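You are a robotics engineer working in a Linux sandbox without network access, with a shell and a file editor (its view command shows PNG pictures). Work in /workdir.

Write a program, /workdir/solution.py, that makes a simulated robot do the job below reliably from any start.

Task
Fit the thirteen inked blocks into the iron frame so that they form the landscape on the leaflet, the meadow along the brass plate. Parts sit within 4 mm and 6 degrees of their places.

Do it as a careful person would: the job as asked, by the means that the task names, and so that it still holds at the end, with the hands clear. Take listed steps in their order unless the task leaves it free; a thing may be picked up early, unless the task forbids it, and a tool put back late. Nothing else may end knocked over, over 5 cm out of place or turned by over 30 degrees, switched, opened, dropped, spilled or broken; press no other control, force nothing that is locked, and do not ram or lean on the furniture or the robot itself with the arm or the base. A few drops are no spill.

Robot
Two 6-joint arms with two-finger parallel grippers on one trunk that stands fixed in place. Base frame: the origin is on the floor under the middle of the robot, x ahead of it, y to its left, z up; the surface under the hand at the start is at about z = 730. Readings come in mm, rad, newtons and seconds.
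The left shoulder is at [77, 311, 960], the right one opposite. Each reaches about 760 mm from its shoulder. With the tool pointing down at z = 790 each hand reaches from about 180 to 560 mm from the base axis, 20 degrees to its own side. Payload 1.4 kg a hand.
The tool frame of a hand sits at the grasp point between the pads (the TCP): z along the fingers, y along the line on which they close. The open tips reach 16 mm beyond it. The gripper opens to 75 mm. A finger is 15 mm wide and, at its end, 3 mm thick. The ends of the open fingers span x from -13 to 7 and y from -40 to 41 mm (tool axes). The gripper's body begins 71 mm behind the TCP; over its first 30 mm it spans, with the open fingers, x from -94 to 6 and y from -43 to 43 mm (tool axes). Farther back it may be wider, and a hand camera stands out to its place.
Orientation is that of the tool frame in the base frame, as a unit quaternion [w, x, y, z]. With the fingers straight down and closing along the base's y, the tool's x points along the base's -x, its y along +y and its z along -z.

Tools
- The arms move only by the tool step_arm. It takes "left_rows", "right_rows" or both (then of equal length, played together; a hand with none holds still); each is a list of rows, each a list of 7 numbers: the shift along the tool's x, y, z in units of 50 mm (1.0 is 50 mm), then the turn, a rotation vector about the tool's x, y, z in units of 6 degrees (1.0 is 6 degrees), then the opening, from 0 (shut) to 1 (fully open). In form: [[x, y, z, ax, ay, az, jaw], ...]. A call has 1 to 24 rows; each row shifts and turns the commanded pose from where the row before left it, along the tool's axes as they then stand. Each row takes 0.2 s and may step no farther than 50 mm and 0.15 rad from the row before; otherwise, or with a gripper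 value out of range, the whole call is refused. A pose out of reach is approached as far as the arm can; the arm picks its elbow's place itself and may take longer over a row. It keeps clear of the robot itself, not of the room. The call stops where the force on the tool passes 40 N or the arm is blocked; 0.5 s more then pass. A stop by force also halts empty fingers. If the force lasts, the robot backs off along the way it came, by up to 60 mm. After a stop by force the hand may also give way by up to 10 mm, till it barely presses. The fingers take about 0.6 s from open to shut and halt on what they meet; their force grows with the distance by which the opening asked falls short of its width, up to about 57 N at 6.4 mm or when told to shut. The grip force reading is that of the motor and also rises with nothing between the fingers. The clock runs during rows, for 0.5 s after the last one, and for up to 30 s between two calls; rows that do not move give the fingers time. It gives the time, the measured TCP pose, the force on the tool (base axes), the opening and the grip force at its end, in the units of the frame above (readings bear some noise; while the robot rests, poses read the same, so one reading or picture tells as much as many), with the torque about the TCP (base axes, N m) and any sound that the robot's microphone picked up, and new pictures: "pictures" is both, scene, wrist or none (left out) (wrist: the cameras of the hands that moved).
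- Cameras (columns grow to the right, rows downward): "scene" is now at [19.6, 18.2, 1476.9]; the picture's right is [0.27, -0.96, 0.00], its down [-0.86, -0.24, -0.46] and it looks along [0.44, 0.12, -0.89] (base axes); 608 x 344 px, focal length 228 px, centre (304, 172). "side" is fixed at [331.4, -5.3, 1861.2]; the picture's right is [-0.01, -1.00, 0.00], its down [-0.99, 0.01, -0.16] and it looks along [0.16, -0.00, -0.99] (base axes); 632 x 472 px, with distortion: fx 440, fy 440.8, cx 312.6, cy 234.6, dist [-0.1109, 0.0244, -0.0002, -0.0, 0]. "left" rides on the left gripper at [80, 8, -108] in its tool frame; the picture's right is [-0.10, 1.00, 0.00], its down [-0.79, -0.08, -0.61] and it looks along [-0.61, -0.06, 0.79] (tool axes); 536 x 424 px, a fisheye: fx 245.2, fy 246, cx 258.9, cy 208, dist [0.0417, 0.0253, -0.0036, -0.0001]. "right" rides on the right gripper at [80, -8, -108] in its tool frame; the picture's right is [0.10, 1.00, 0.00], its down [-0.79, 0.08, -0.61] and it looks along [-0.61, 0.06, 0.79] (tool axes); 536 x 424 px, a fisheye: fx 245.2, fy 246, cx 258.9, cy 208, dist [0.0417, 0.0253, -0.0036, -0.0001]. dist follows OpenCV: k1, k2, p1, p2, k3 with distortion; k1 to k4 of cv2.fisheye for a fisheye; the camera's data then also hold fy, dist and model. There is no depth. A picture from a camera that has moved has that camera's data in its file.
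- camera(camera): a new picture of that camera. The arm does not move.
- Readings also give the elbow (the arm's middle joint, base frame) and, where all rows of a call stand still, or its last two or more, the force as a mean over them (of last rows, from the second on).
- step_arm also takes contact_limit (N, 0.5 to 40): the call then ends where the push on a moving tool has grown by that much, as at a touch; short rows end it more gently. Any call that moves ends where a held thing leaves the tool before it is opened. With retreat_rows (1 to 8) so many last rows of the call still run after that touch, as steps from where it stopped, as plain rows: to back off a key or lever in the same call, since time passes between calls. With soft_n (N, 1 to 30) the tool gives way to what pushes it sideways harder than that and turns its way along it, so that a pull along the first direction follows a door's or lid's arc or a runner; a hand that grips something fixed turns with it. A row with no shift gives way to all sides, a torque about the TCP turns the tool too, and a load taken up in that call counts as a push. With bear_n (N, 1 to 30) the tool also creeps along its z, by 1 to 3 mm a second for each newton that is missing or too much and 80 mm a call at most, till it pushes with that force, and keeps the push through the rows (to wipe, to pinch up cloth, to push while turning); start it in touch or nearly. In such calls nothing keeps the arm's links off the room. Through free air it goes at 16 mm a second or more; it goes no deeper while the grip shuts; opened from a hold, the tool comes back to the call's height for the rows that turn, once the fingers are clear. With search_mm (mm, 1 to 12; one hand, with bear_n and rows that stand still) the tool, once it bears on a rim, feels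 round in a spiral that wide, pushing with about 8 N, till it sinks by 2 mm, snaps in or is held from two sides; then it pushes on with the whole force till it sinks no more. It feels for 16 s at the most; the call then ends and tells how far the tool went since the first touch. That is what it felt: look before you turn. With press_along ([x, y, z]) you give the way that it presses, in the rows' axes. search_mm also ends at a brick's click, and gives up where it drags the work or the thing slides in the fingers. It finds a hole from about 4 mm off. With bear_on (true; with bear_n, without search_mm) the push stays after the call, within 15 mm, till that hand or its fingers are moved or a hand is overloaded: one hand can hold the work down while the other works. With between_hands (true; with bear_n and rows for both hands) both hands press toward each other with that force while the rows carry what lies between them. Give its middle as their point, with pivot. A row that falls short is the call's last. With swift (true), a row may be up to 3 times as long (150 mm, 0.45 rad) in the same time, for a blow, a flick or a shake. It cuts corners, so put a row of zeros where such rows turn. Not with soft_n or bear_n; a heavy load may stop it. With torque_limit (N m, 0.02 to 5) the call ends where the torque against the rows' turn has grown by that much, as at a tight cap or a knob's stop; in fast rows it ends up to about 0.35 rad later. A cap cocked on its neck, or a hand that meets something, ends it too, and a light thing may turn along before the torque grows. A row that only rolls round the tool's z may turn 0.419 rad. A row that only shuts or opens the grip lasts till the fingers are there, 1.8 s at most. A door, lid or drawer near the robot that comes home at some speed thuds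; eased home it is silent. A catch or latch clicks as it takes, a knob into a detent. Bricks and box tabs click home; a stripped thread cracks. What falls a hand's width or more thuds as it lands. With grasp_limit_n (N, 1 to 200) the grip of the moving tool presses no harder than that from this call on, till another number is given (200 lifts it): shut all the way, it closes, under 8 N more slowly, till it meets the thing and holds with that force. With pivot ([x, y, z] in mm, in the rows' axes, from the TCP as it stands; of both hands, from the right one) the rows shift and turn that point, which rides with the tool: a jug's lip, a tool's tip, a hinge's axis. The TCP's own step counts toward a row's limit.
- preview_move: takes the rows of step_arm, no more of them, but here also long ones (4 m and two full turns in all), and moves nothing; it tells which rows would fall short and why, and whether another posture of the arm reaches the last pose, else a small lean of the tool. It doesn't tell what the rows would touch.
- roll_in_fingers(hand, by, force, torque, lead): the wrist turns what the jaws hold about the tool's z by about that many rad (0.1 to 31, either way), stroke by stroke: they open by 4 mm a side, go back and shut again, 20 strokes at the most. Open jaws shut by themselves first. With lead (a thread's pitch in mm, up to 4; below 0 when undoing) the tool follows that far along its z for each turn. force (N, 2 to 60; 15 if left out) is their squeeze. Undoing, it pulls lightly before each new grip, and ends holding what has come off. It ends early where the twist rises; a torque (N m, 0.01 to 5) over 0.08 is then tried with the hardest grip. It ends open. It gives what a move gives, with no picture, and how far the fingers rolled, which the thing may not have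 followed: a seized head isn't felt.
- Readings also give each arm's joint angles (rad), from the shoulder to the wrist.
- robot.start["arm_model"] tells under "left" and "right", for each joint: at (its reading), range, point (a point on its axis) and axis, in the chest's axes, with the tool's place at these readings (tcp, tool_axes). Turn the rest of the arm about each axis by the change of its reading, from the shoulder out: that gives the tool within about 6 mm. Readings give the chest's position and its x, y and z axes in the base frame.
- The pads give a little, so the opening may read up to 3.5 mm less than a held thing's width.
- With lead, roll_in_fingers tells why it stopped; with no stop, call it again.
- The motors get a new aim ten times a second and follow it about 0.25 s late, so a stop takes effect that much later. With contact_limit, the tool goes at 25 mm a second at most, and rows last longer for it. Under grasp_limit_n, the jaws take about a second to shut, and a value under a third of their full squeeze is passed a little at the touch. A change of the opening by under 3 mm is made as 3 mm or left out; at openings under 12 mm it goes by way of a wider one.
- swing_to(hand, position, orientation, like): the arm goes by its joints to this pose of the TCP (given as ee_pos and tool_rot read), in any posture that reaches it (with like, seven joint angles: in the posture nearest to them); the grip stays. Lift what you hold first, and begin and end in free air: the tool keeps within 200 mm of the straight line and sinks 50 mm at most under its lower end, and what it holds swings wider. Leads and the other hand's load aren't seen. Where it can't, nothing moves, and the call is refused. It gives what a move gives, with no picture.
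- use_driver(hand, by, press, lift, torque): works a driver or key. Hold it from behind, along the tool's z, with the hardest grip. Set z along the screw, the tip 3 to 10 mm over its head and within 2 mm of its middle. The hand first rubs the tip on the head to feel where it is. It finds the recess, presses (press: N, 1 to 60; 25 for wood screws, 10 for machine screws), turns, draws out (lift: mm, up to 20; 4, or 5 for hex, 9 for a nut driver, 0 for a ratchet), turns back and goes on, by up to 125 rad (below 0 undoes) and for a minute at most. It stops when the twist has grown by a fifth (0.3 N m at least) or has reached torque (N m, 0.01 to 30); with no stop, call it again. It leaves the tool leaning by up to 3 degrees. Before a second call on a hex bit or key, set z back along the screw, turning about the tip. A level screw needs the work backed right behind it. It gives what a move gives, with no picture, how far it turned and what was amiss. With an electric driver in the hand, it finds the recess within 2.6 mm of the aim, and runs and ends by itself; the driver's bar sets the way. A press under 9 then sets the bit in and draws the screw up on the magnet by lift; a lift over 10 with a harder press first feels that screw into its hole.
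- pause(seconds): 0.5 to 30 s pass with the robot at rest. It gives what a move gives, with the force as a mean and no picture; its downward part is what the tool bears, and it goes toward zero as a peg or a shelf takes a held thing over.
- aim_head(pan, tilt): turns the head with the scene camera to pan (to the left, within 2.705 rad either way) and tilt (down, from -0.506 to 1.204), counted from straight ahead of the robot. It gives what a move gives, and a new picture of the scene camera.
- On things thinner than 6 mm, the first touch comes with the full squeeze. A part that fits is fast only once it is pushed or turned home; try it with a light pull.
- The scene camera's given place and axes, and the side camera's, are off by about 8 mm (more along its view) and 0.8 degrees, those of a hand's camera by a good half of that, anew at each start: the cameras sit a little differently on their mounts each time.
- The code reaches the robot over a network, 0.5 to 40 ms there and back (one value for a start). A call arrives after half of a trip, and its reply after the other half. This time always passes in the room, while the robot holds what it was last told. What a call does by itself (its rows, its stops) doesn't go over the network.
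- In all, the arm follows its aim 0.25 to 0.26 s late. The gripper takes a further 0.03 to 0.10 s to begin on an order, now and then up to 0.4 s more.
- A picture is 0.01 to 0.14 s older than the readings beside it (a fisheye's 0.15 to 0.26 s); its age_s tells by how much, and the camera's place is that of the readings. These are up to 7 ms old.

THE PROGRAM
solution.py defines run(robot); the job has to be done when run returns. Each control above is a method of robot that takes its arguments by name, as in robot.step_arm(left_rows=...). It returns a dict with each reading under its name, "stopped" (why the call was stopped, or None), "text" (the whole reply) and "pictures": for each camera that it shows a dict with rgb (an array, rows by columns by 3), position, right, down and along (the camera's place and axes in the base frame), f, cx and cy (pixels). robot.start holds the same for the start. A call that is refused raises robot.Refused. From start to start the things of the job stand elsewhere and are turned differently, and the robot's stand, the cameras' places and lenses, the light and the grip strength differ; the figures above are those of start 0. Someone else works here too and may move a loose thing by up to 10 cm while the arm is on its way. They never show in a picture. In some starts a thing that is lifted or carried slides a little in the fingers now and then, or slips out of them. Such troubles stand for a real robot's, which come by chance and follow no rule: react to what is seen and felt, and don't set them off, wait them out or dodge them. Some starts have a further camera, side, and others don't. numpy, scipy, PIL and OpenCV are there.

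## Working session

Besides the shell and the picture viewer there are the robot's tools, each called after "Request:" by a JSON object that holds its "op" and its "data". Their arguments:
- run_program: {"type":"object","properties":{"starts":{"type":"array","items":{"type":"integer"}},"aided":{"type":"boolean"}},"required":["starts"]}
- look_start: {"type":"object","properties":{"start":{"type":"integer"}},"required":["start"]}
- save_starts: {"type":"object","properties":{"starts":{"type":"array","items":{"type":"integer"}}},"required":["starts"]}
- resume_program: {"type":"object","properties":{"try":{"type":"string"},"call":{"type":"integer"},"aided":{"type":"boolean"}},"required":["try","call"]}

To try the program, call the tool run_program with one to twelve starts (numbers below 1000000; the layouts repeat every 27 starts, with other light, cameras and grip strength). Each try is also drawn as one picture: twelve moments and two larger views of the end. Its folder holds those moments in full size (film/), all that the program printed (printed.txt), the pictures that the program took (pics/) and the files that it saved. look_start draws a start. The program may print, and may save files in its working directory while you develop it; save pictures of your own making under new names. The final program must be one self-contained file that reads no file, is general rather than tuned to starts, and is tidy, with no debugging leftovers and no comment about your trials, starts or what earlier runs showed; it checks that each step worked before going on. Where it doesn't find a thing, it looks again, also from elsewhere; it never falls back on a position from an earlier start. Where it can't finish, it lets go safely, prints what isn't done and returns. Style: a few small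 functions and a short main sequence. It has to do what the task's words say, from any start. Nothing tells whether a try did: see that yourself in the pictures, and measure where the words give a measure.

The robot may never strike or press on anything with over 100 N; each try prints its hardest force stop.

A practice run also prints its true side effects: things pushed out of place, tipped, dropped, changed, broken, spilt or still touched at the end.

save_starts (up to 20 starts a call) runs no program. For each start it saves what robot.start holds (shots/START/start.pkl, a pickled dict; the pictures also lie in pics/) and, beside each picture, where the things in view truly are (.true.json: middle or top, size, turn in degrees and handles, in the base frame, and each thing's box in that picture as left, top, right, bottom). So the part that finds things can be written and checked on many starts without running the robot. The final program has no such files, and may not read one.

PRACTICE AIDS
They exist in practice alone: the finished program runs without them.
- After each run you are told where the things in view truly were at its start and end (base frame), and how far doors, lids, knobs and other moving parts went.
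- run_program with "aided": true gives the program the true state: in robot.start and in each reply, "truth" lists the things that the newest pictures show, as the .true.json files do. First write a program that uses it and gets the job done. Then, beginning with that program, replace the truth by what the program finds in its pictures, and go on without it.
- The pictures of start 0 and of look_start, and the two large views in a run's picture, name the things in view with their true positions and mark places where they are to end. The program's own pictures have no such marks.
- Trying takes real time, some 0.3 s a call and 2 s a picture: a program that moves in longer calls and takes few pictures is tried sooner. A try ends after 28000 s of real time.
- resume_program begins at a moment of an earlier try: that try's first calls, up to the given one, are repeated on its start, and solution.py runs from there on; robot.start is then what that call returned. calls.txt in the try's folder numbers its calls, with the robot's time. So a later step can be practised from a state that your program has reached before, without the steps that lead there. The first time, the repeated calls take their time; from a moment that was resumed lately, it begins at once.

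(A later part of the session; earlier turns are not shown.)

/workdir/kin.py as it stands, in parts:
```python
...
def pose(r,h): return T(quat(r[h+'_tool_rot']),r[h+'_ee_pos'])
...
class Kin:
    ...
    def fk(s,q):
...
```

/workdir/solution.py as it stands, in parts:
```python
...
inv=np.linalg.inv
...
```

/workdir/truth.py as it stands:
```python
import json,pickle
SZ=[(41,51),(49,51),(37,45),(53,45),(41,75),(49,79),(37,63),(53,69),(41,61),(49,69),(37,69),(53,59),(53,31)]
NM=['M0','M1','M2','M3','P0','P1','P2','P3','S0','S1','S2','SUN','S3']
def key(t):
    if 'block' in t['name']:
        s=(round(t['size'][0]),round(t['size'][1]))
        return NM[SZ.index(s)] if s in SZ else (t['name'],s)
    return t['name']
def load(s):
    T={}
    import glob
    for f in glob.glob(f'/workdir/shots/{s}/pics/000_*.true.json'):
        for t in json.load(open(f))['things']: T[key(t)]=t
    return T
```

```bash
cd /workdir && cat > a4.py <<'EOF'
import pickle
from kin import *
import matplotlib
EOF
cat > a4.py <<'EOF'
import pickle
from kin import *
np.set_printoptions(linewidth=200,suppress=True,precision=1)
st,LOG=pickle.load(open('runs/005_start0/log.pkl','rb'))
K={h:Kin(st,h) for h in('left','right')}
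for h in K:
    prev=None;D=[];Lg=[];E=[]
    for e in LOG:
        if e['h']!=h: continue
        r=e['r'];qj=np.array(r[h+'_joint angles'])[K[h].k]
        if e['tag']=='rand':
            D.append(1e3*(e['q']-prev));Lg.append(1e3*(e['q']-qj));E.append(pose(r,h)[:3,3]-K[h].fk(qj)[0][:3,3])
        prev=qj
    D=np.array(D);Lg=np.array(Lg)
    print(h,'pose - fk(q) std',np.std(E,0)*10,'/10')
    for j in range(6):
        o=np.argsort(D[:,j]); print(j,' '.join('%d:%d%s'%(D[i,j],Lg[i,j],'s' if i%2 else '') for i in o))
    print(K[h].fk(qj)[1][:3]/100)
EOF
python3 a4.py
```

```text
left pose - fk(q) std [3.1 3.  3.3] /10
0 -46:-8s -43:-8 -41:-7 -35:-9s -33:-7s -32:-11 -31:-7s -28:-2 -27:-5s -27:-6s -25:-6 -22:-8 -22:-9 -21:-6s -9:-4s -6:-2 -1:-1 0:0 1:0 2:2s 3:1s 4:1s 7:0s 9:4 9:2 9:5s 9:4 12:5s 13:5 17:5 17:5 23:4s 24:3s 26:1s 27:3 31:2s 34:1 34:2s 35:6s 46:5
1 -35:-19 -31:-17s -30:-18 -27:-20s -23:-12 -22:-17 -22:-18s -21:-19 -18:-13s -17:-14 -16:-16s -15:-13s -12:-9s -11:-11s -9:-12 -4:-3 -3:-3 -3:-5 -3:0s 2:0 2:2 3:5s 5:3s 5:1 5:9s 7:3 9:9 10:8s 10:12s 10:8s 14:12 16:13 16:14s 18:13 21:20 21:14s 24:19s 30:18s 35:14 38:18s
2 -53:-11s -45:-19s -44:-8s -42:-2s -42:-9s -40:-14s -40:-12s -34:-5s -33:-18 -33:-9 -30:-7 -27:-4 -26:-14 -21:-11s -16:-4s -11:-9 -9:-6s 0:-7s 2:0 7:5 8:7 8:5 9:-1s 9:4s 10:3s 10:1 11:0s 12:11 15:5 21:-2s 21:5s 22:0s 24:6s 28:-5 29:8 31:11 36:10 42:4 43:3 43:-1
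3 -38:-7 -37:-4 -33:-8 -31:-2 -29:-5 -28:-4s -22:-6 -18:-4s -18:-6s -17:-5 -14:-3s -14:-7 -11:-8 -11:2s -8:-4s -5:-1 -5:1s -2:0s -2:-3s 0:0 0:-2s 1:0s 2:4 2:-3s 3:-2 6:2s 7:4s 8:5s 13:4s 13:0 14:2 19:10 24:12s 25:5s 26:1 28:6 30:11s 45:3 50:14s 52:12
4 -36:-8s -32:-6s -30:-4 -24:-4s -23:-1 -22:-3 -21:-6s -20:-1s -20:-8 -19:-5 -13:-3s -12:-2s -8:-6s -7:-7s -6:-2s -5:-5 -5:-5s -5:-3 -4:0 -3:-5 -2:-4 0:0 0:-1 1:1s 2:0 4:6 5:5s 8:3 10:5 11:6s 13:4s 14:4s 15:5s 18:9 21:5 31:5s 35:9s 37:6 45:3 50:7s
5 -47:-7s -46:-6 -38:-10 -36:-8 -30:-13 -29:-5 -28:-11s -24:-12s -22:-13 -21:-9s -17:-9 -14:-6s -11:-6s -10:-3 -9:-7s -8:-4 -6:-4s -3:-5s -3:-1s 3:-1 5:4 6:4 8:3s 10:5s 10:3 10:3s 13:4s 16:4s 18:6 21:7s 21:6 22:6s 23:2s 25:4 25:4s 28:4 30:7 31:9 31:8s 33:7
[[ 0.3 -1.7 -3.7 -2.4 -0.1  0. ]
 [-3.7 -0.1 -0.3 -0.2  1.7 -0.4]
 [ 0.  -3.5 -1.8  0.3  0.  -0. ]]
right pose - fk(q) std [2.1 3.1 3.6] /10
0 -46:-6s -46:-6 -43:-6 -36:-4s -34:-6s -32:-4s -32:-4s -32:-2 -31:-8 -30:-9 -26:-3s -26:-4s -22:-6 -20:-8 -10:-3s -9:-2 -1:-1 1:1 1:1s 3:1 4:0s 4:1 5:2s 6:0s 6:2s 7:2s 8:3 10:3 14:3 16:-3 19:5 25:2s 28:3s 29:3s 29:0 32:0s 34:0s 36:1 36:1s 51:1
1 -32:-16s -26:-19 -24:-20 -24:-20s -24:-21 -22:-18s -22:-17 -20:-20 -17:-10 -17:-15s -15:-15s -13:-11s -11:-9s -9:-9s -6:-3 -6:-5 -3:-3 -3:-3 -3:-1s 1:1 1:3s 2:5s 3:1 3:1 3:1 7:7s 9:9 10:8s 11:11s 12:11s 15:15s 15:10 16:14 18:16 22:20 22:22s 23:16s 29:21s 33:19 33:15s
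2 -61:-9s -57:-8s -51:-14s -47:-6s -44:-18s -42:-17s -36:-12s -34:-20s -33:-23 -32:-18 -29:-18s -29:-27 -28:-12 -27:-7 -25:-6s -16:-6s -8:-6 -6:-10 0:-1 1:-1s 3:-6 3:1 4:-4s 5:3 5:3 5:-1s 6:1s 8:-3s 10:-1 11:-1s 12:-1s 16:2s 17:1s 20:-4 24:-2 37:2 38:3 40:-9 41:11 42:9
3 -39:-2 -37:-9 -31:-3 -28:-7 -24:-1s -23:0 -20:-3 -17:5s -16:-2 -15:0s -15:-8 -14:4 -13:-6s -8:-1s -8:0s -7:-4s -5:4s -4:0s -1:5 0:6s 0:1 0:5 1:-3 5:0 5:-1s 5:3s 6:2s 12:2s 13:8s 14:2s 16:15 17:8 26:-1s 31:10s 34:18 35:2 44:2s 44:-2 51:6s 56:7
4 -31:-6s -30:-2s -23:-4 -22:-1 -21:-5s -20:-4s -19:0 -18:-2 -17:-3 -14:-7s -11:0s -10:-5s -9:-2s -8:-3s -6:-8 -5:-3s -2:-1 -2:-3s -1:0 -1:0 0:-2 0:2 1:0 2:0 2:2s 5:7s 9:7s 10:5 12:8 13:7 14:11s 15:10s 19:12s 24:8 25:5 34:8 36:11s 37:11s 43:10 50:10s
5 -51:-10 -47:-4s -38:-7 -36:-3 -28:-9 -27:-2 -27:-6 -25:-13s -24:-12s -17:-6s -17:-12s -17:-8 -9:-4 -7:-3s -7:-5s -7:-3s -6:-2s -5:-4 0:0s 5:3 6:1 7:4 9:4s 10:5s 10:3 13:6s 14:2s 17:3s 18:9s 20:6s 20:3 23:3s 24:10 27:3 27:6 30:7s 30:6 34:3s 34:8 34:2
[[ 1.2 -0.1 -2.4 -2.1 -0.8  0.1]
 [ 1.9  0.   1.4  1.2 -1.4  0.4]
 [-0.  -2.1 -2.1  0.4  0.1 -0. ]]
```

```bash
cd /workdir && cat t3.py; python3 - <<'EOF'
import pickle,numpy as np
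np.set_printoptions(linewidth=200,suppress=True,precision=3)
st,LOG=pickle.load(open('runs/005_start0/log.pkl','rb'))
print(st['arm_model']['left']); print(st['arm_model']['right'])
print({k:v for k,v in st['pictures']['left'].items() if k!='rgb'})
print({k:v for k,v in st['pictures']['scene'].items() if k!='rgb'})
print([k for k in st])
EOF
tail -30 runs/005_start0/calls.txt | cut -c1-150; ls runs/005_start0/film runs/005_start0/pics
```

```text
from trk import *
import truth,pickle,sys
np.set_printoptions(precision=2,suppress=True,linewidth=200)
run,s=sys.argv[1],int(sys.argv[2])
st,LOG=pickle.load(open(f'runs/{run}/log.pkl','rb'))
W,out=pickle.load(open(f'runs/{run}/fit.pkl','rb'))
def adj(M):
    A=np.zeros((6,6));R=M[:3,:3];A[:3,:3]=A[3:,3:]=R;A[:3,3:]=np.cross(M[:3,3],R.T).T;return A
def feats(K,e):
    h=e['h'];P=pose(e['r'],h);q=K.ik(P,np.array(e['r'][h+'_joint angles'])[K.k],0)[0]
    M,J=K.fk(q); C0=campose(e['r']['pictures'][h])
    Jt=np.vstack([M[:3,:3].T@J[:3],M[:3,:3].T@J[3:]]); Jc=adj(inv(C0)@M)@Jt
    com=M[:3,:3]@[-35,0,-110]
    tau=-(J[:3]+np.cross(J[3:].T,com).T)[2]/400
    return np.c_[Jc,Jc*tau,np.eye(6)],C0,tau,q
def refit(e,C,reaches):
    p=e['r']['pictures'][e['h']];mask=finger_mask(p,e['r'][e['h']+'_width'])
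    for reach in reaches:
        Ms={n:inv(C)@W[n] for n in W}; JJ=[];rr=[];ww=[];obs=[]
        for n in W:
            E=visible(p,n,Ms[n],[(k,Ms[k]) for k in W if k!=n and np.linalg.norm(W[k][:3,3]-W[n][:3,3])<200],mask)
            if len(E)<5: continue
            u,nn,J,off,g=measure(p,Ms[n],E,reach)
            JJ.append(-J@adj(inv(Ms[n])));rr.append(off);ww.append(np.minimum(g,2)*np.where(np.isin(E[:,12],(0,3,5)),1,.3)); obs.append((n,E,u+nn*off[:,None],nn,g))
        J=np.vstack(JJ);r=np.concatenate(rr);w0=np.concatenate(ww);x=np.zeros(6)
        for _ in range(5):
            w=w0/(1+((r-J@x)/(reach*.3))**2); x=np.linalg.solve(J.T@(J*w[:,None])+np.diag([.01]*3+[10]*3),J.T@(w*r))
        C=C@exp6(x)
    return C,obs,np.median(np.abs(r))
if __name__=='__main__':
  for h in('left','right'):
    K=Kin(st,h); idx=[i for i in out if LOG[i]['h']==h]
    Fs={i:feats(K,LOG[i]) for i in idx}
    q={i:refit(LOG[i],out[i][0],[2])[2] for i in idx}
    for it in range(3):
        good=[i for i in idx if q[i]<.42]
        Wt=np.array([1,1,1,300,300,300.])
        A=np.vstack([Fs[i][0]*Wt[:,None] for i in good]); b=np.concatenate([log6(inv(Fs[i][1])@out[i][0])*Wt for i in good])
        pr=np.r_[[.03]*6,[.03]*6,[5]*3,[.01]*3]
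        x=np.linalg.solve(A.T@A+np.diag(1/pr**2),A.T@b)
        for i in idx:
            C,obs,m=refit(LOG[i],Fs[i][1]@exp6(Fs[i][0]@x),(6,4,3,2,2,2))
            if m<q[i]+.02: out[i]=(C,obs);q[i]=m
    print(h,len(good),len(idx),'off',np.degrees(x[:6]),'flex',np.degrees(x[6:12]),'mount',x[12:15],np.degrees(x[15:]))
    for i in idx:
        r=log6(inv(Fs[i][1])@out[i][0])-Fs[i][0]@x
        tcp=inv(Fs[i][1])@pose(LOG[i]['r'],h); R=Fs[i][1][:3,:3]
        print(i,LOG[i]['tag'],'q',round(q[i],2),'tcp res',(R@(r[:3]+np.cross(r[3:],tcp[:3,3]))).round(1),np.degrees(R@r[3:]).round(1),'tau',Fs[i][2])
  pickle.dump((W,out),open(f'runs/{run}/fit.pkl','wb'))
{'at': [-0.56357, 0.08988, 0.0, 1.73922, 1.32191, 1.58197, -0.56095], 'range': [[-2.58309, 3.01942], [-1.53589, 2.05949], [0.0, 0.0], [0.03491, 3.05433], [-1.53589, 1.53589], [0.03491, 3.10669], [-2.05949, 2.05949]], 'point': [[60.0, 300.0, -40.9], [76.9, 310.7, 0.0], [76.9, 310.7, 0.0], [96.9, 323.3, 262.9], [310.2, 458.0, 258.4], [342.9, 478.8, 184.0], [309.1, 457.8, 149.1]], 'axis': [[0.0, 0.0, -1.0], [-0.5342, 0.8454, 0.0], [0.0, 0.0, 0.0], [-0.5342, 0.8454, 0.0], [-0.5342, 0.8454, 0.0], [0.8454, 0.5341, -0.0094], [0.0139, -0.0044, 0.9999]], 'slides': [False, False, False, False, False, False, False], 'tcp': [263.2, 458.3, 18.7], 'tool_axes': [[-0.9999, -0.0025, 0.0139], [-0.0024, 1.0, 0.0045], [-0.0139, 0.0044, -0.9999]]}
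{'at': [-0.59446, 0.09146, 0.0, 1.74952, 1.29434, 1.57411, -0.59149], 'range': [[-2.58309, 3.01942], [-1.53589, 2.05949], [0.0, 0.0], [0.03491, 3.05433], [-1.53589, 1.53589], [0.03491, 3.10669], [-2.05949, 2.05949]], 'point': [[60.0, -300.0, -40.9], [76.6, -311.2, 0.0], [76.6, -311.2, 0.0], [96.5, -324.7, 262.9], [305.4, -465.9, 255.4], [338.5, -488.3, 181.6], [305.9, -466.4, 146.1]], 'axis': [[0.0, 0.0, 1.0], [0.5601, 0.8285, 0.0], [0.0, 0.0, 0.0], [0.5601, 0.8285, 0.0], [0.5601, 0.8285, 0.0], [-0.8284, 0.56, -0.0064], [0.0034, -0.0063, -1.0]], 'slides': [False, False, False, False, False, False, False], 'tcp': [262.4, -467.1, 14.9], 'tool_axes': [[-1.0, 0.003, -0.0034], [0.003, 1.0, -0.0063], [0.0034, -0.0063, -1.0]]}
{'position': array([ 185.4,  465.7, 1088.3]), 'right': array([0.097, 0.995, 0.003]), 'down': array([ 0.795, -0.079,  0.601]), 'along': array([ 0.598, -0.056, -0.799]), 'f': 245.2, 'cx': 258.9, 'cy': 208.0, 'fy': 246.0, 'dist': array([ 0.042,  0.025, -0.004, -0.   ]), 'model': 'fisheye', 'age_s': 0.204}
{'position': array([  19.6,   18.2, 1476.9]), 'right': array([ 0.266, -0.964,  0.   ]), 'down': array([-0.858, -0.237, -0.456]), 'along': array([ 0.439,  0.121, -0.89 ]), 'f': 228.1, 'cx': 304.0, 'cy': 172.0, 'age_s': 0.041}
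['stopped', 'text', 't', 'left_ee_pos', 'left_tool_rot', 'left_ft_force', 'left_wrist_torque', 'left_width', 'left_grasp_force', 'left_joint angles', 'left_elbow', 'right_ee_pos', 'right_tool_rot', 'right_ft_force', 'right_wrist_torque', 'right_width', 'right_grasp_force', 'right_joint angles', 'right_elbow', 'chest position', 'chest axes', 'head pan, tilt', 'truth', 'pictures', 'arm_model']
281 251.8 s step_arm
282 252.7 s step_arm
283 253.4 s step_arm
284 254.1 s step_arm
285 254.8 s step_arm
286 255.5 s step_arm
287 256.2 s step_arm
288 256.9 s step_arm
289 257.6 s step_arm
290 258.4 s step_arm
291 259.1 s step_arm
292 259.8 s step_arm
293 260.5 s step_arm
294 261.2 s step_arm
295 261.9 s step_arm
296 262.6 s step_arm
297 263.3 s step_arm
298 264.1 s step_arm
299 264.8 s step_arm
300 265.5 s step_arm
301 266.2 s step_arm
302 266.9 s step_arm
303 267.6 s step_arm
304 269.3 s step_arm
305 271.6 s step_arm
306 274.8 s step_arm
307 275.9 s step_arm
308 277.0 s step_arm
309 278.5 s step_arm
310 279.8 s step_arm
runs/005_start0/film:
00_0s.png
01_17s.png
02_38s.png
03_56s.png
04_73s.png
05_97s.png
06_115s.png
07_143s.png
08_168s.png
09_197s.png
10_246s.png
11_280s.png

runs/005_start0/pics:
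000_left.json
000_left.png
000_right.json
000_right.png
000_scene.json
000_scene.png
000_side.json
000_side.png
290_left.json
290_left.png
296_left.json
296_left.png
301_left.json
301_left.png
306_left.json
306_left.png
312_left.json
312_left.png
316_left.json
316_left.png
321_left.json
321_left.png
327_left.json
327_left.png
332_left.json
332_left.png
337_left.json
337_left.png
```

View /workdir/runs/005_start0/film.png

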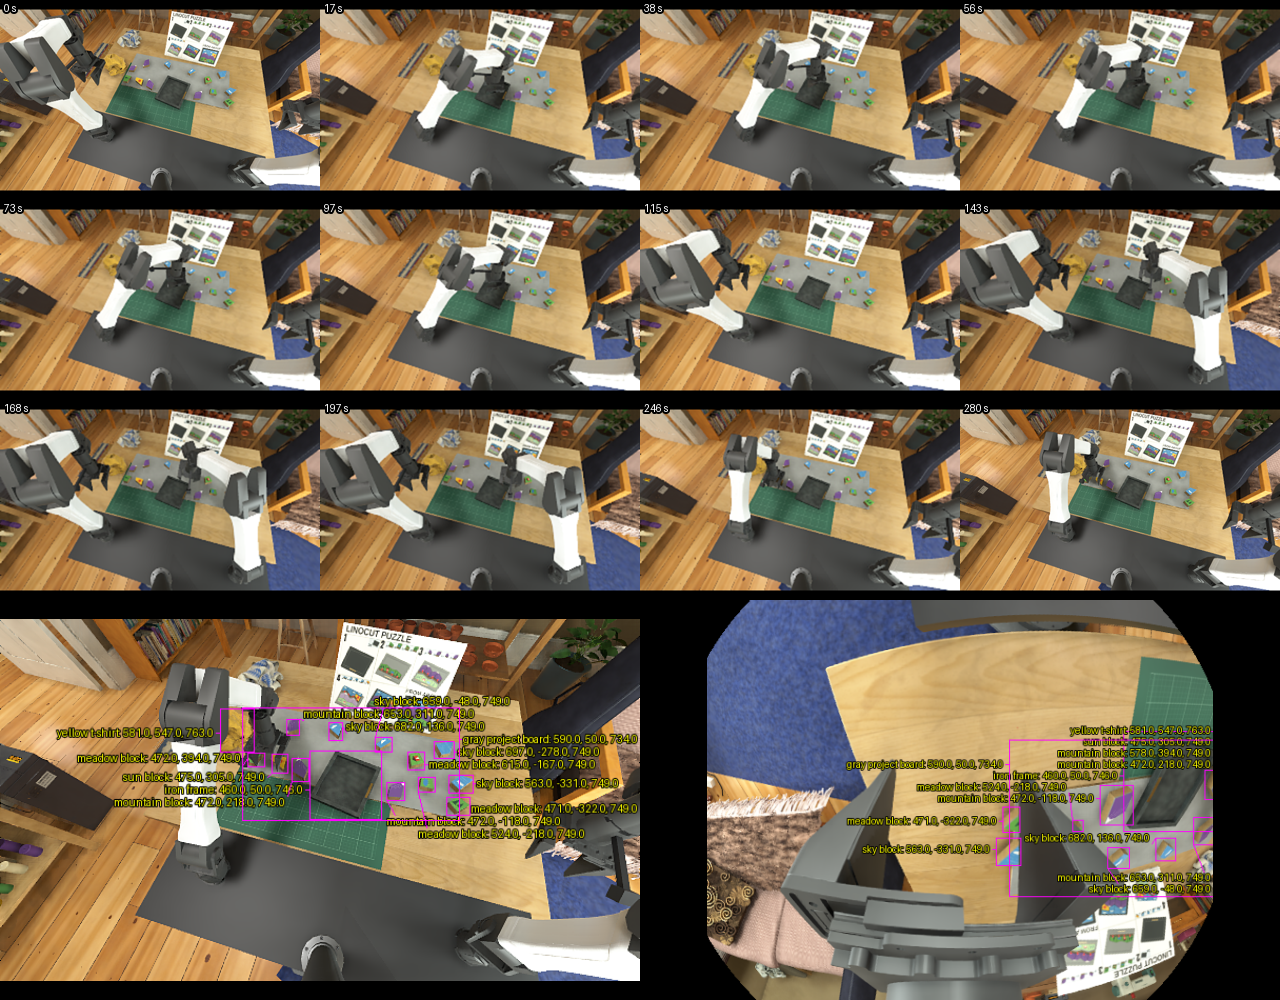

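```bash
mkdir -p /workdir/src && cd /workdir/src && cat > p0_head.py <<'EOF'
"""Fits the thirteen linocut blocks into the iron frame.

Units are mm and rad; a pose is a 4 x 4 matrix. The hand cameras measure the
blocks and the frame, and with them how far each arm lies off its readings.
Each block is then slid against its neighbours and let down into its place.
"""
import cv2
import numpy as np
from numpy.linalg import inv, norm
from scipy.linalg import block_diag
from scipy.spatial.transform import Rotation

EOF
cat > p1_geometry.py <<'EOF'

# ---------------------------------------------------------------- geometry

UP = np.array([0., 0., 1.])


def rigid(rotation=np.eye(3), position=(0, 0, 0)):
    shape = np.broadcast_shapes(np.shape(rotation)[:-2], np.shape(position)[:-1])
    pose = np.zeros(shape + (4, 4))
    pose[..., :3, :3], pose[..., :3, 3], pose[..., 3, 3] = rotation, position, 1
    return pose


def skew(v):
    return np.cross(np.eye(3), np.asarray(v, float)[..., None, :])


def to_pose(step):
    """The pose of a shift and a rotation vector, six numbers in all."""
    step = np.asarray(step, float)
    k, angle = skew(step[..., 3:]), norm(step[..., 3:], axis=-1)[..., None, None] + 1e-12
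    return rigid(np.eye(3) + np.sin(angle) / angle * k + (1 - np.cos(angle)) / angle ** 2 * k @ k,
                 step[..., :3])


def to_step(pose):
    r = pose[..., :3, :3]
    axis = (r - r.swapaxes(-1, -2))[..., [2, 0, 1], [1, 2, 0]] / 2
    sine = norm(axis, axis=-1) + 1e-12
    angle = np.arctan2(sine, (np.trace(r, axis1=-2, axis2=-1) - 1) / 2)
    return np.concatenate([pose[..., :3, 3], axis * (angle / sine)[..., None]], -1)


def shift(x=0., y=0., z=0.):
    return rigid(position=np.stack(np.broadcast_arrays(x, y, z), -1))


def turn(axis, angle):
    return to_pose(np.multiply.outer(angle, np.eye(6)[3 + 'xyz'.index(axis)]))


def adjoint(pose):
    r = pose[:3, :3]
    return np.block([[r, skew(pose[:3, 3]) @ r], [np.zeros((3, 3)), r]])


def apply(pose, points):
    return np.asarray(points, float) @ pose[..., :3, :3].swapaxes(-1, -2) + (
        pose[:3, 3] if pose.ndim == 2 else pose[..., None, :3, 3])


def spread(shifts, degrees):
    """The covariance of a pose from its deviations along and about x, y and z."""
    return np.diag(np.r_[np.ones(3) * shifts, np.ones(3) * np.radians(degrees)] ** 2)


def pointing_down(yaw, tilt):
    """The hand with its fingers leaning by tilt toward the direction yaw."""
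    return turn('z', yaw) @ turn('y', np.pi - np.asarray(tilt))

EOF
cat > p3_arm.py <<'EOF'

# ---------------------------------------------------------------- arms

JOINTS = [0, 1, 3, 4, 5, 6]
OPEN = 75.
# How an arm may lie off its readings: the joints' zeros, their give under
# weight, the shoulder's place, the hand's seat, and a rest that varies with posture.
WANDER = spread(1.5, .25)
ARM_DOUBT = block_diag(np.eye(6) * .05 ** 2, np.eye(6) * .03 ** 2, spread(8, .6), spread(7, .8), WANDER)


class Setback(Exception):
    """A step has not worked out."""


def camera_pose(picture):
    axes = np.transpose([picture['right'], picture['down'], picture['along']])
    return rigid(Rotation.from_matrix(axes).as_matrix(), picture['position'])


class Arm:
    """One arm, moved through its joint angles."""

    def __init__(self, robot, side):
        start, model = robot.start, robot.start['arm_model'][side]
        chest = rigid(np.transpose(start['chest axes']), start['chest position'])
        self.robot, self.side, self.sign = robot, side, 1 if side == 'left' else -1
        self.zero, self.limits = np.take(model['at'], JOINTS), np.take(model['range'], JOINTS, 0)
        self.points = apply(chest, np.take(model['point'], JOINTS, 0))
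        self.axes = np.take(model['axis'], JOINTS, 0) @ chest[:3, :3].T
        self.axes /= norm(self.axes, axis=1)[:, None]
        self.tool = chest @ rigid(np.transpose(model['tool_axes']), model['tcp'])
        self.screws = rigid(skew(self.axes), np.cross(self.points, self.axes)) * [[1], [1], [1], [0]]
        self.errors = np.zeros(len(ARM_DOUBT))
        self.lag = np.outer([-1, 1], [.005, .015, .008, .006, .006, .007])
        self.read(start)
        self.aim, self.opening, self.parked = self.joints, OPEN, False
        self.mount = inv(self.reading) @ camera_pose(start['pictures'][side])
        self.tips = np.eye(4)

    def read(self, reply):
        turned = Rotation.from_quat(np.roll(reply[self.side + '_tool_rot'], -1))
        self.reading = rigid(turned.as_matrix(), reply[self.side + '_ee_pos'])
        self.width = reply[self.side + '_width']
        self.joints = np.take(reply[self.side + '_joint angles'], JOINTS)
        self.joints = self.joints + self.correction(self.joints, self.chain(self.joints)[0], self.reading)

    def chain(self, joints):
        """The pose that the robot reads at these joint angles, and its Jacobian."""
        pose, axes, points = np.eye(4), [], []
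        for i, screw in enumerate(self.screws):
            angle = (joints[..., i] - self.zero[i])[..., None, None]
            pose = pose @ (np.eye(4) + np.sin(angle) * screw + (1 - np.cos(angle)) * (screw @ screw))
            axes.append(pose[..., :3, :3] @ self.axes[i])
            points.append(pose[..., :3, :3] @ self.points[i] + pose[..., :3, 3])
        pose, axes, points = pose @ self.tool, np.stack(axes, -2), np.stack(points, -2)
        speeds = np.cross(axes, pose[..., None, :3, 3] - points)
        return pose, np.concatenate([speeds, axes], -1).swapaxes(-1, -2)

    def wrist(self, joints, errors):
        pose, jacobian = self.chain(joints)
        lever = pose[..., None, :3, :3] @ [-35., 0, -110]
        load = (jacobian[..., 2, :] + np.cross(jacobian[..., 3:, :].swapaxes(-1, -2), lever)[..., 2]) / 400
        pose = self.chain(joints + errors[..., :6] + errors[..., 6:12] * load)[0]
        shoulder = shift(*self.points[0])
        return (shoulder @ to_pose(errors[..., 12:18]) @ inv(shoulder) @ pose
                @ to_pose(errors[..., 18:24] + errors[..., 24:]))

    def hand(self, joints=None):
        """Where the hand truly is, as far as the pictures have shown."""
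        return self.wrist(self.joints if joints is None else joints, self.errors) @ self.tips

    def eye(self):
        """The pose of the hand's camera, and how it depends on the arm's errors."""
        pose = self.wrist(self.joints, self.errors) @ self.mount
        others = self.wrist(self.joints, self.errors + 1e-4 * np.eye(len(self.errors))) @ self.mount
        return pose, to_step(inv(pose) @ others).T / 1e-4

    def correction(self, joints, pose, goal):
        """The damped change of the joints that takes pose toward goal."""
        scale = np.array([1, 1, 1, 200, 200, 200.])[:, None]
        miss = to_step(rigid(goal[..., :3, :3] @ pose[..., :3, :3].swapaxes(-1, -2), (goal - pose)[..., :3, 3]))
        jacobian = self.chain(joints)[1] * scale
        back = jacobian.swapaxes(-1, -2)
        step = np.linalg.solve(back @ jacobian + 25 * np.eye(6), back @ (miss[..., None] * scale))[..., 0]
        return step / np.maximum(1, np.abs(step).max(-1, keepdims=True) / .6)

    def solve(self, goals, margin=.05):
        """Joint angles that put the hand at the goals, and whether they do."""
        low, high = self.limits[:, 0] + margin + [0, 0, .25, 0, 0, 0], self.limits[:, 1] - margin
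        joints = np.array([0, 1, 1, 1, 1.57, 0]) - np.multiply.outer(
            self.heading(goals[..., :3, 3]), [self.sign, 0, 0, 0, 0, 0])
        for _ in range(12):
            joints = np.clip(joints + self.correction(joints, self.hand(joints), goals), low, high)
        miss = to_step(inv(goals) @ self.hand(joints))
        return joints, norm(miss * [1, 1, 1, 200, 200, 200], axis=-1) < 1

    def heading(self, places):
        away = places - self.points[0]
        return np.arctan2(away[..., 1], away[..., 0])

    def play(self, aims, **options):
        """Command these joint angles, one to a row."""
        poses = self.chain(np.vstack([self.aim, aims]))[0]
        rows = np.c_[to_step(inv(poses[:-1]) @ poses[1:]) / np.repeat([50, np.radians(6)], 3),
                     np.full(len(aims), self.opening / OPEN)]
        self.aim, self.parked = aims[-1], False
        for first in range(0, len(rows), 24):
            reply = self.robot.step_arm(**{self.side + '_rows': rows[first:first + 24].tolist()}, **options)
            self.read(reply)
            if reply['stopped'] or 'short by' in reply['text']:
                self.aim = self.joints
                raise Setback(f"the {self.side} arm stopped: {reply['stopped'] or 'out of reach'}")

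    def glide(self, goal, pace=30., free=True):
        """Move straight in the joints, each commanded ahead by what its friction holds back."""
        start, way = self.joints, (goal > self.joints).astype(int)
        moving = np.abs(goal - start) > .0015
        ends = self.chain(np.array([start, goal]))[0]
        probe = self.chain(np.linspace(start, goal, 9))[0]
        length = np.abs(to_step(inv(probe[:-1]) @ probe[1:]) * [1, 1, 1, 370, 370, 370])
        count = int(8 * max(norm(length[:, :3], axis=1).max(), norm(length[:, 3:], axis=1).max()) / pace) + 2
        parts = np.cumsum(np.minimum(np.minimum(np.arange(1, count + 1), np.arange(count, 0, -1)), 2))[:, None]
        path = start + (goal - start) * parts / parts[-1]
        poses = self.chain(path)[0]
        dip = np.maximum(ends[:, 2, 3].min() - poses[:, 2, 3], 0)
        path += self.correction(path, poses, shift(z=dip) @ poses)
        aims = np.where(moving, path + self.lag[way, range(6)], self.aim + path - goal)
        self.play(np.clip(aims, self.limits[:, 0] + .01, self.limits[:, 1] - .01))
        if free:
            self.lag[way, range(6)] += .35 * moving * (self.aim - self.joints - self.lag[way, range(6)])

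    def move(self, goal, within=10., pace=30., free=True):
        """Take the hand to a pose, correcting by the readings until it is within so many mm."""
        joints, reached = self.solve(goal, .03)
        if not reached:
            raise Setback(f'the {self.side} arm does not reach far enough')
        for _ in range(5):
            self.glide(joints, pace, free)
            if norm(to_step(inv(goal) @ self.hand()) * [1, 1, 1, 80, 80, 80]) < within:
                break

    def set_opening(self, opening):
        self.opening = float(np.clip(opening, 0, OPEN))
        self.play(np.array([self.aim] * 4))

    def park(self):
        """Go to the side of the table; this also resets the robot's commanded pose."""
        if not self.parked:
            rest = shift(250, 420 * self.sign, 950) @ pointing_down(.3 * self.sign, 0)
            self.move(rest, within=50)
            self.read(self.robot.swing_to(
                hand=self.side, position=self.reading[:3, 3].tolist(),
                orientation=np.roll(Rotation.from_matrix(self.reading[:3, :3]).as_quat(), 1).tolist()))
            self.parked = True

    def snapshot(self):
        return self.robot.camera(camera=self.side)['pictures'][self.side]

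EOF
python3 - <<'EOF'
import re
s=open('p3_arm.py').read()
s=s.replace("""            self.move(rest, within=50)
            self.read(""","""            self.move(rest, within=50)
            self.aim = self.joints
            self.read(""")
open('p3_arm.py','w').write(s)
EOF
cat > x_collect.py <<'EOF'
import pickle,time
def viewpoint(arm,spot,height=200):
    hands=pointing_down(arm.heading(spot),np.radians([0,10,20,25,30,35,40]))
    rays=(hands@arm.mount)[:,:3,:3]@[0,-.34,.94]
    hands[:,:3,3]=spot+rays*height/rays[:,2:]-(hands@arm.mount)[:,:3,3]
    q,ok=arm.solve(hands)
    return hands[ok.argmax()] if ok.any() else None
def run(robot):
    t0=time.time();LOG=[]
    arms=[Arm(robot,'left'),Arm(robot,'right')]
    try:
        for a in arms: a.park()
        r=robot.aim_head(pan=0,tilt=1.05); LOG.append(dict(side='scene',pic=r['pictures']['scene']))
        tr={str(t['size'])+t['name'] if 'size' in t else t['name']:t for t in robot.start['truth']+r['truth']}
        tr=list(tr.values())
        F=[t for t in tr if t['name']=='iron frame'][0]
        for a in arms:
            B=sorted([t for t in tr if 'block' in t['name'] and (t['centre'][1]+.5)*a.sign>0],key=lambda t:-t['centre'][1]*a.sign)
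            for b in B+[F]:
                spot=np.array([*b['centre'][:2],758.])
                G=viewpoint(a,spot,260 if b is F else 200)
                if G is None: print('no view',spot); continue
                a.move(G)
                LOG.append(dict(side=a.side,joints=a.joints,width=a.width,pic=a.snapshot(),spot=spot,frame=b is F,miss=to_step(inv(G)@a.hand())))
            print(np.round(a.lag*1e3))
            a.park()
    finally:
        pickle.dump((robot.start,tr,LOG),open('log.pkl','wb')); print('real',time.time()-t0)
EOF
cat p0_head.py p1_geometry.py p3_arm.py x_collect.py > ../solution.py
cd .. && python3 - <<'EOF'
import pickle,time
from solution import *
class R: start=pickle.load(open('shots/0/start.pkl','rb'))
a=Arm(R,'left');b=Arm(R,'right')
print(a.mount.round(3),a.joints,a.chain(a.joints)[0]-a.reading)
rng=np.random.default_rng(0)
for arm in(a,b):
    N=4000
    G=shift(rng.uniform(200,700,N),rng.uniform(-100,450,N)*arm.sign,rng.uniform(760,900,N))
    G=G@pointing_down(arm.heading(G[:,:3,3])+rng.uniform(-2.1,2.1,N),rng.uniform(-.3,.75,N))
    t=time.time();q,ok=arm.solve(G);print(time.time()-t,ok.mean())
    for _ in range(40): q=np.clip(q+arm.correction(q,arm.hand(q),G),arm.limits[:,0]+.05+[0,0,.25,0,0,0],arm.limits[:,1]-.05)
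    ok2=norm(to_step(inv(G)@arm.hand(q))*[1,1,1,200,200,200],axis=1)<1; print(ok2.mean())
    t=time.time();arm.solve(G[0]);print(time.time()-t)
    print(viewpoint(arm,np.array([700,0,758.])))
EOF
```

```text
[[-9.90000e-02 -7.87000e-01 -6.09000e-01  7.96090e+01]
 [ 9.95000e-01 -7.70000e-02 -6.20000e-02  8.21100e+00]
 [ 2.00000e-03 -6.13000e-01  7.90000e-01 -1.08349e+02]
 [ 0.00000e+00  0.00000e+00  0.00000e+00  1.00000e+00]] [-0.56270762  0.09009746  1.73820966  1.32197029  1.58332339 -0.5601365 ] [[ 2.45796072e-07  1.96033815e-05  9.23471834e-06  1.02420520e-04]
 [-1.85396013e-05  1.29217163e-05 -3.24995014e-05 -2.75049178e-04]
 [ 1.62416001e-06  3.34387988e-05 -6.61405594e-06  4.25949470e-05]
 [ 0.00000000e+00  0.00000000e+00  0.00000000e+00  0.00000000e+00]]
0.3925588130950928 0.63875
0.63875
0.0071675777435302734
[[-7.41715052e-01  4.24416912e-01  5.19354471e-01  5.77764044e+02]
 [ 3.47661981e-01  9.05466888e-01 -2.43435540e-01  5.98691222e+01]
 [-5.73576436e-01  0.00000000e+00 -8.19152044e-01  9.14907568e+02]
 [ 0.00000000e+00  0.00000000e+00  0.00000000e+00  1.00000000e+00]]
0.3118247985839844 0.64825
0.64825
0.00796365737915039
[[-7.41743765e-01 -4.24342123e-01  5.19374576e-01  5.77976979e+02]
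 [-3.47600717e-01  9.05501940e-01  2.43392643e-01 -5.97976775e+01]
 [-5.73576436e-01  0.00000000e+00 -8.19152044e-01  9.15520669e+02]
 [ 0.00000000e+00  0.00000000e+00  0.00000000e+00  1.00000000e+00]]
```

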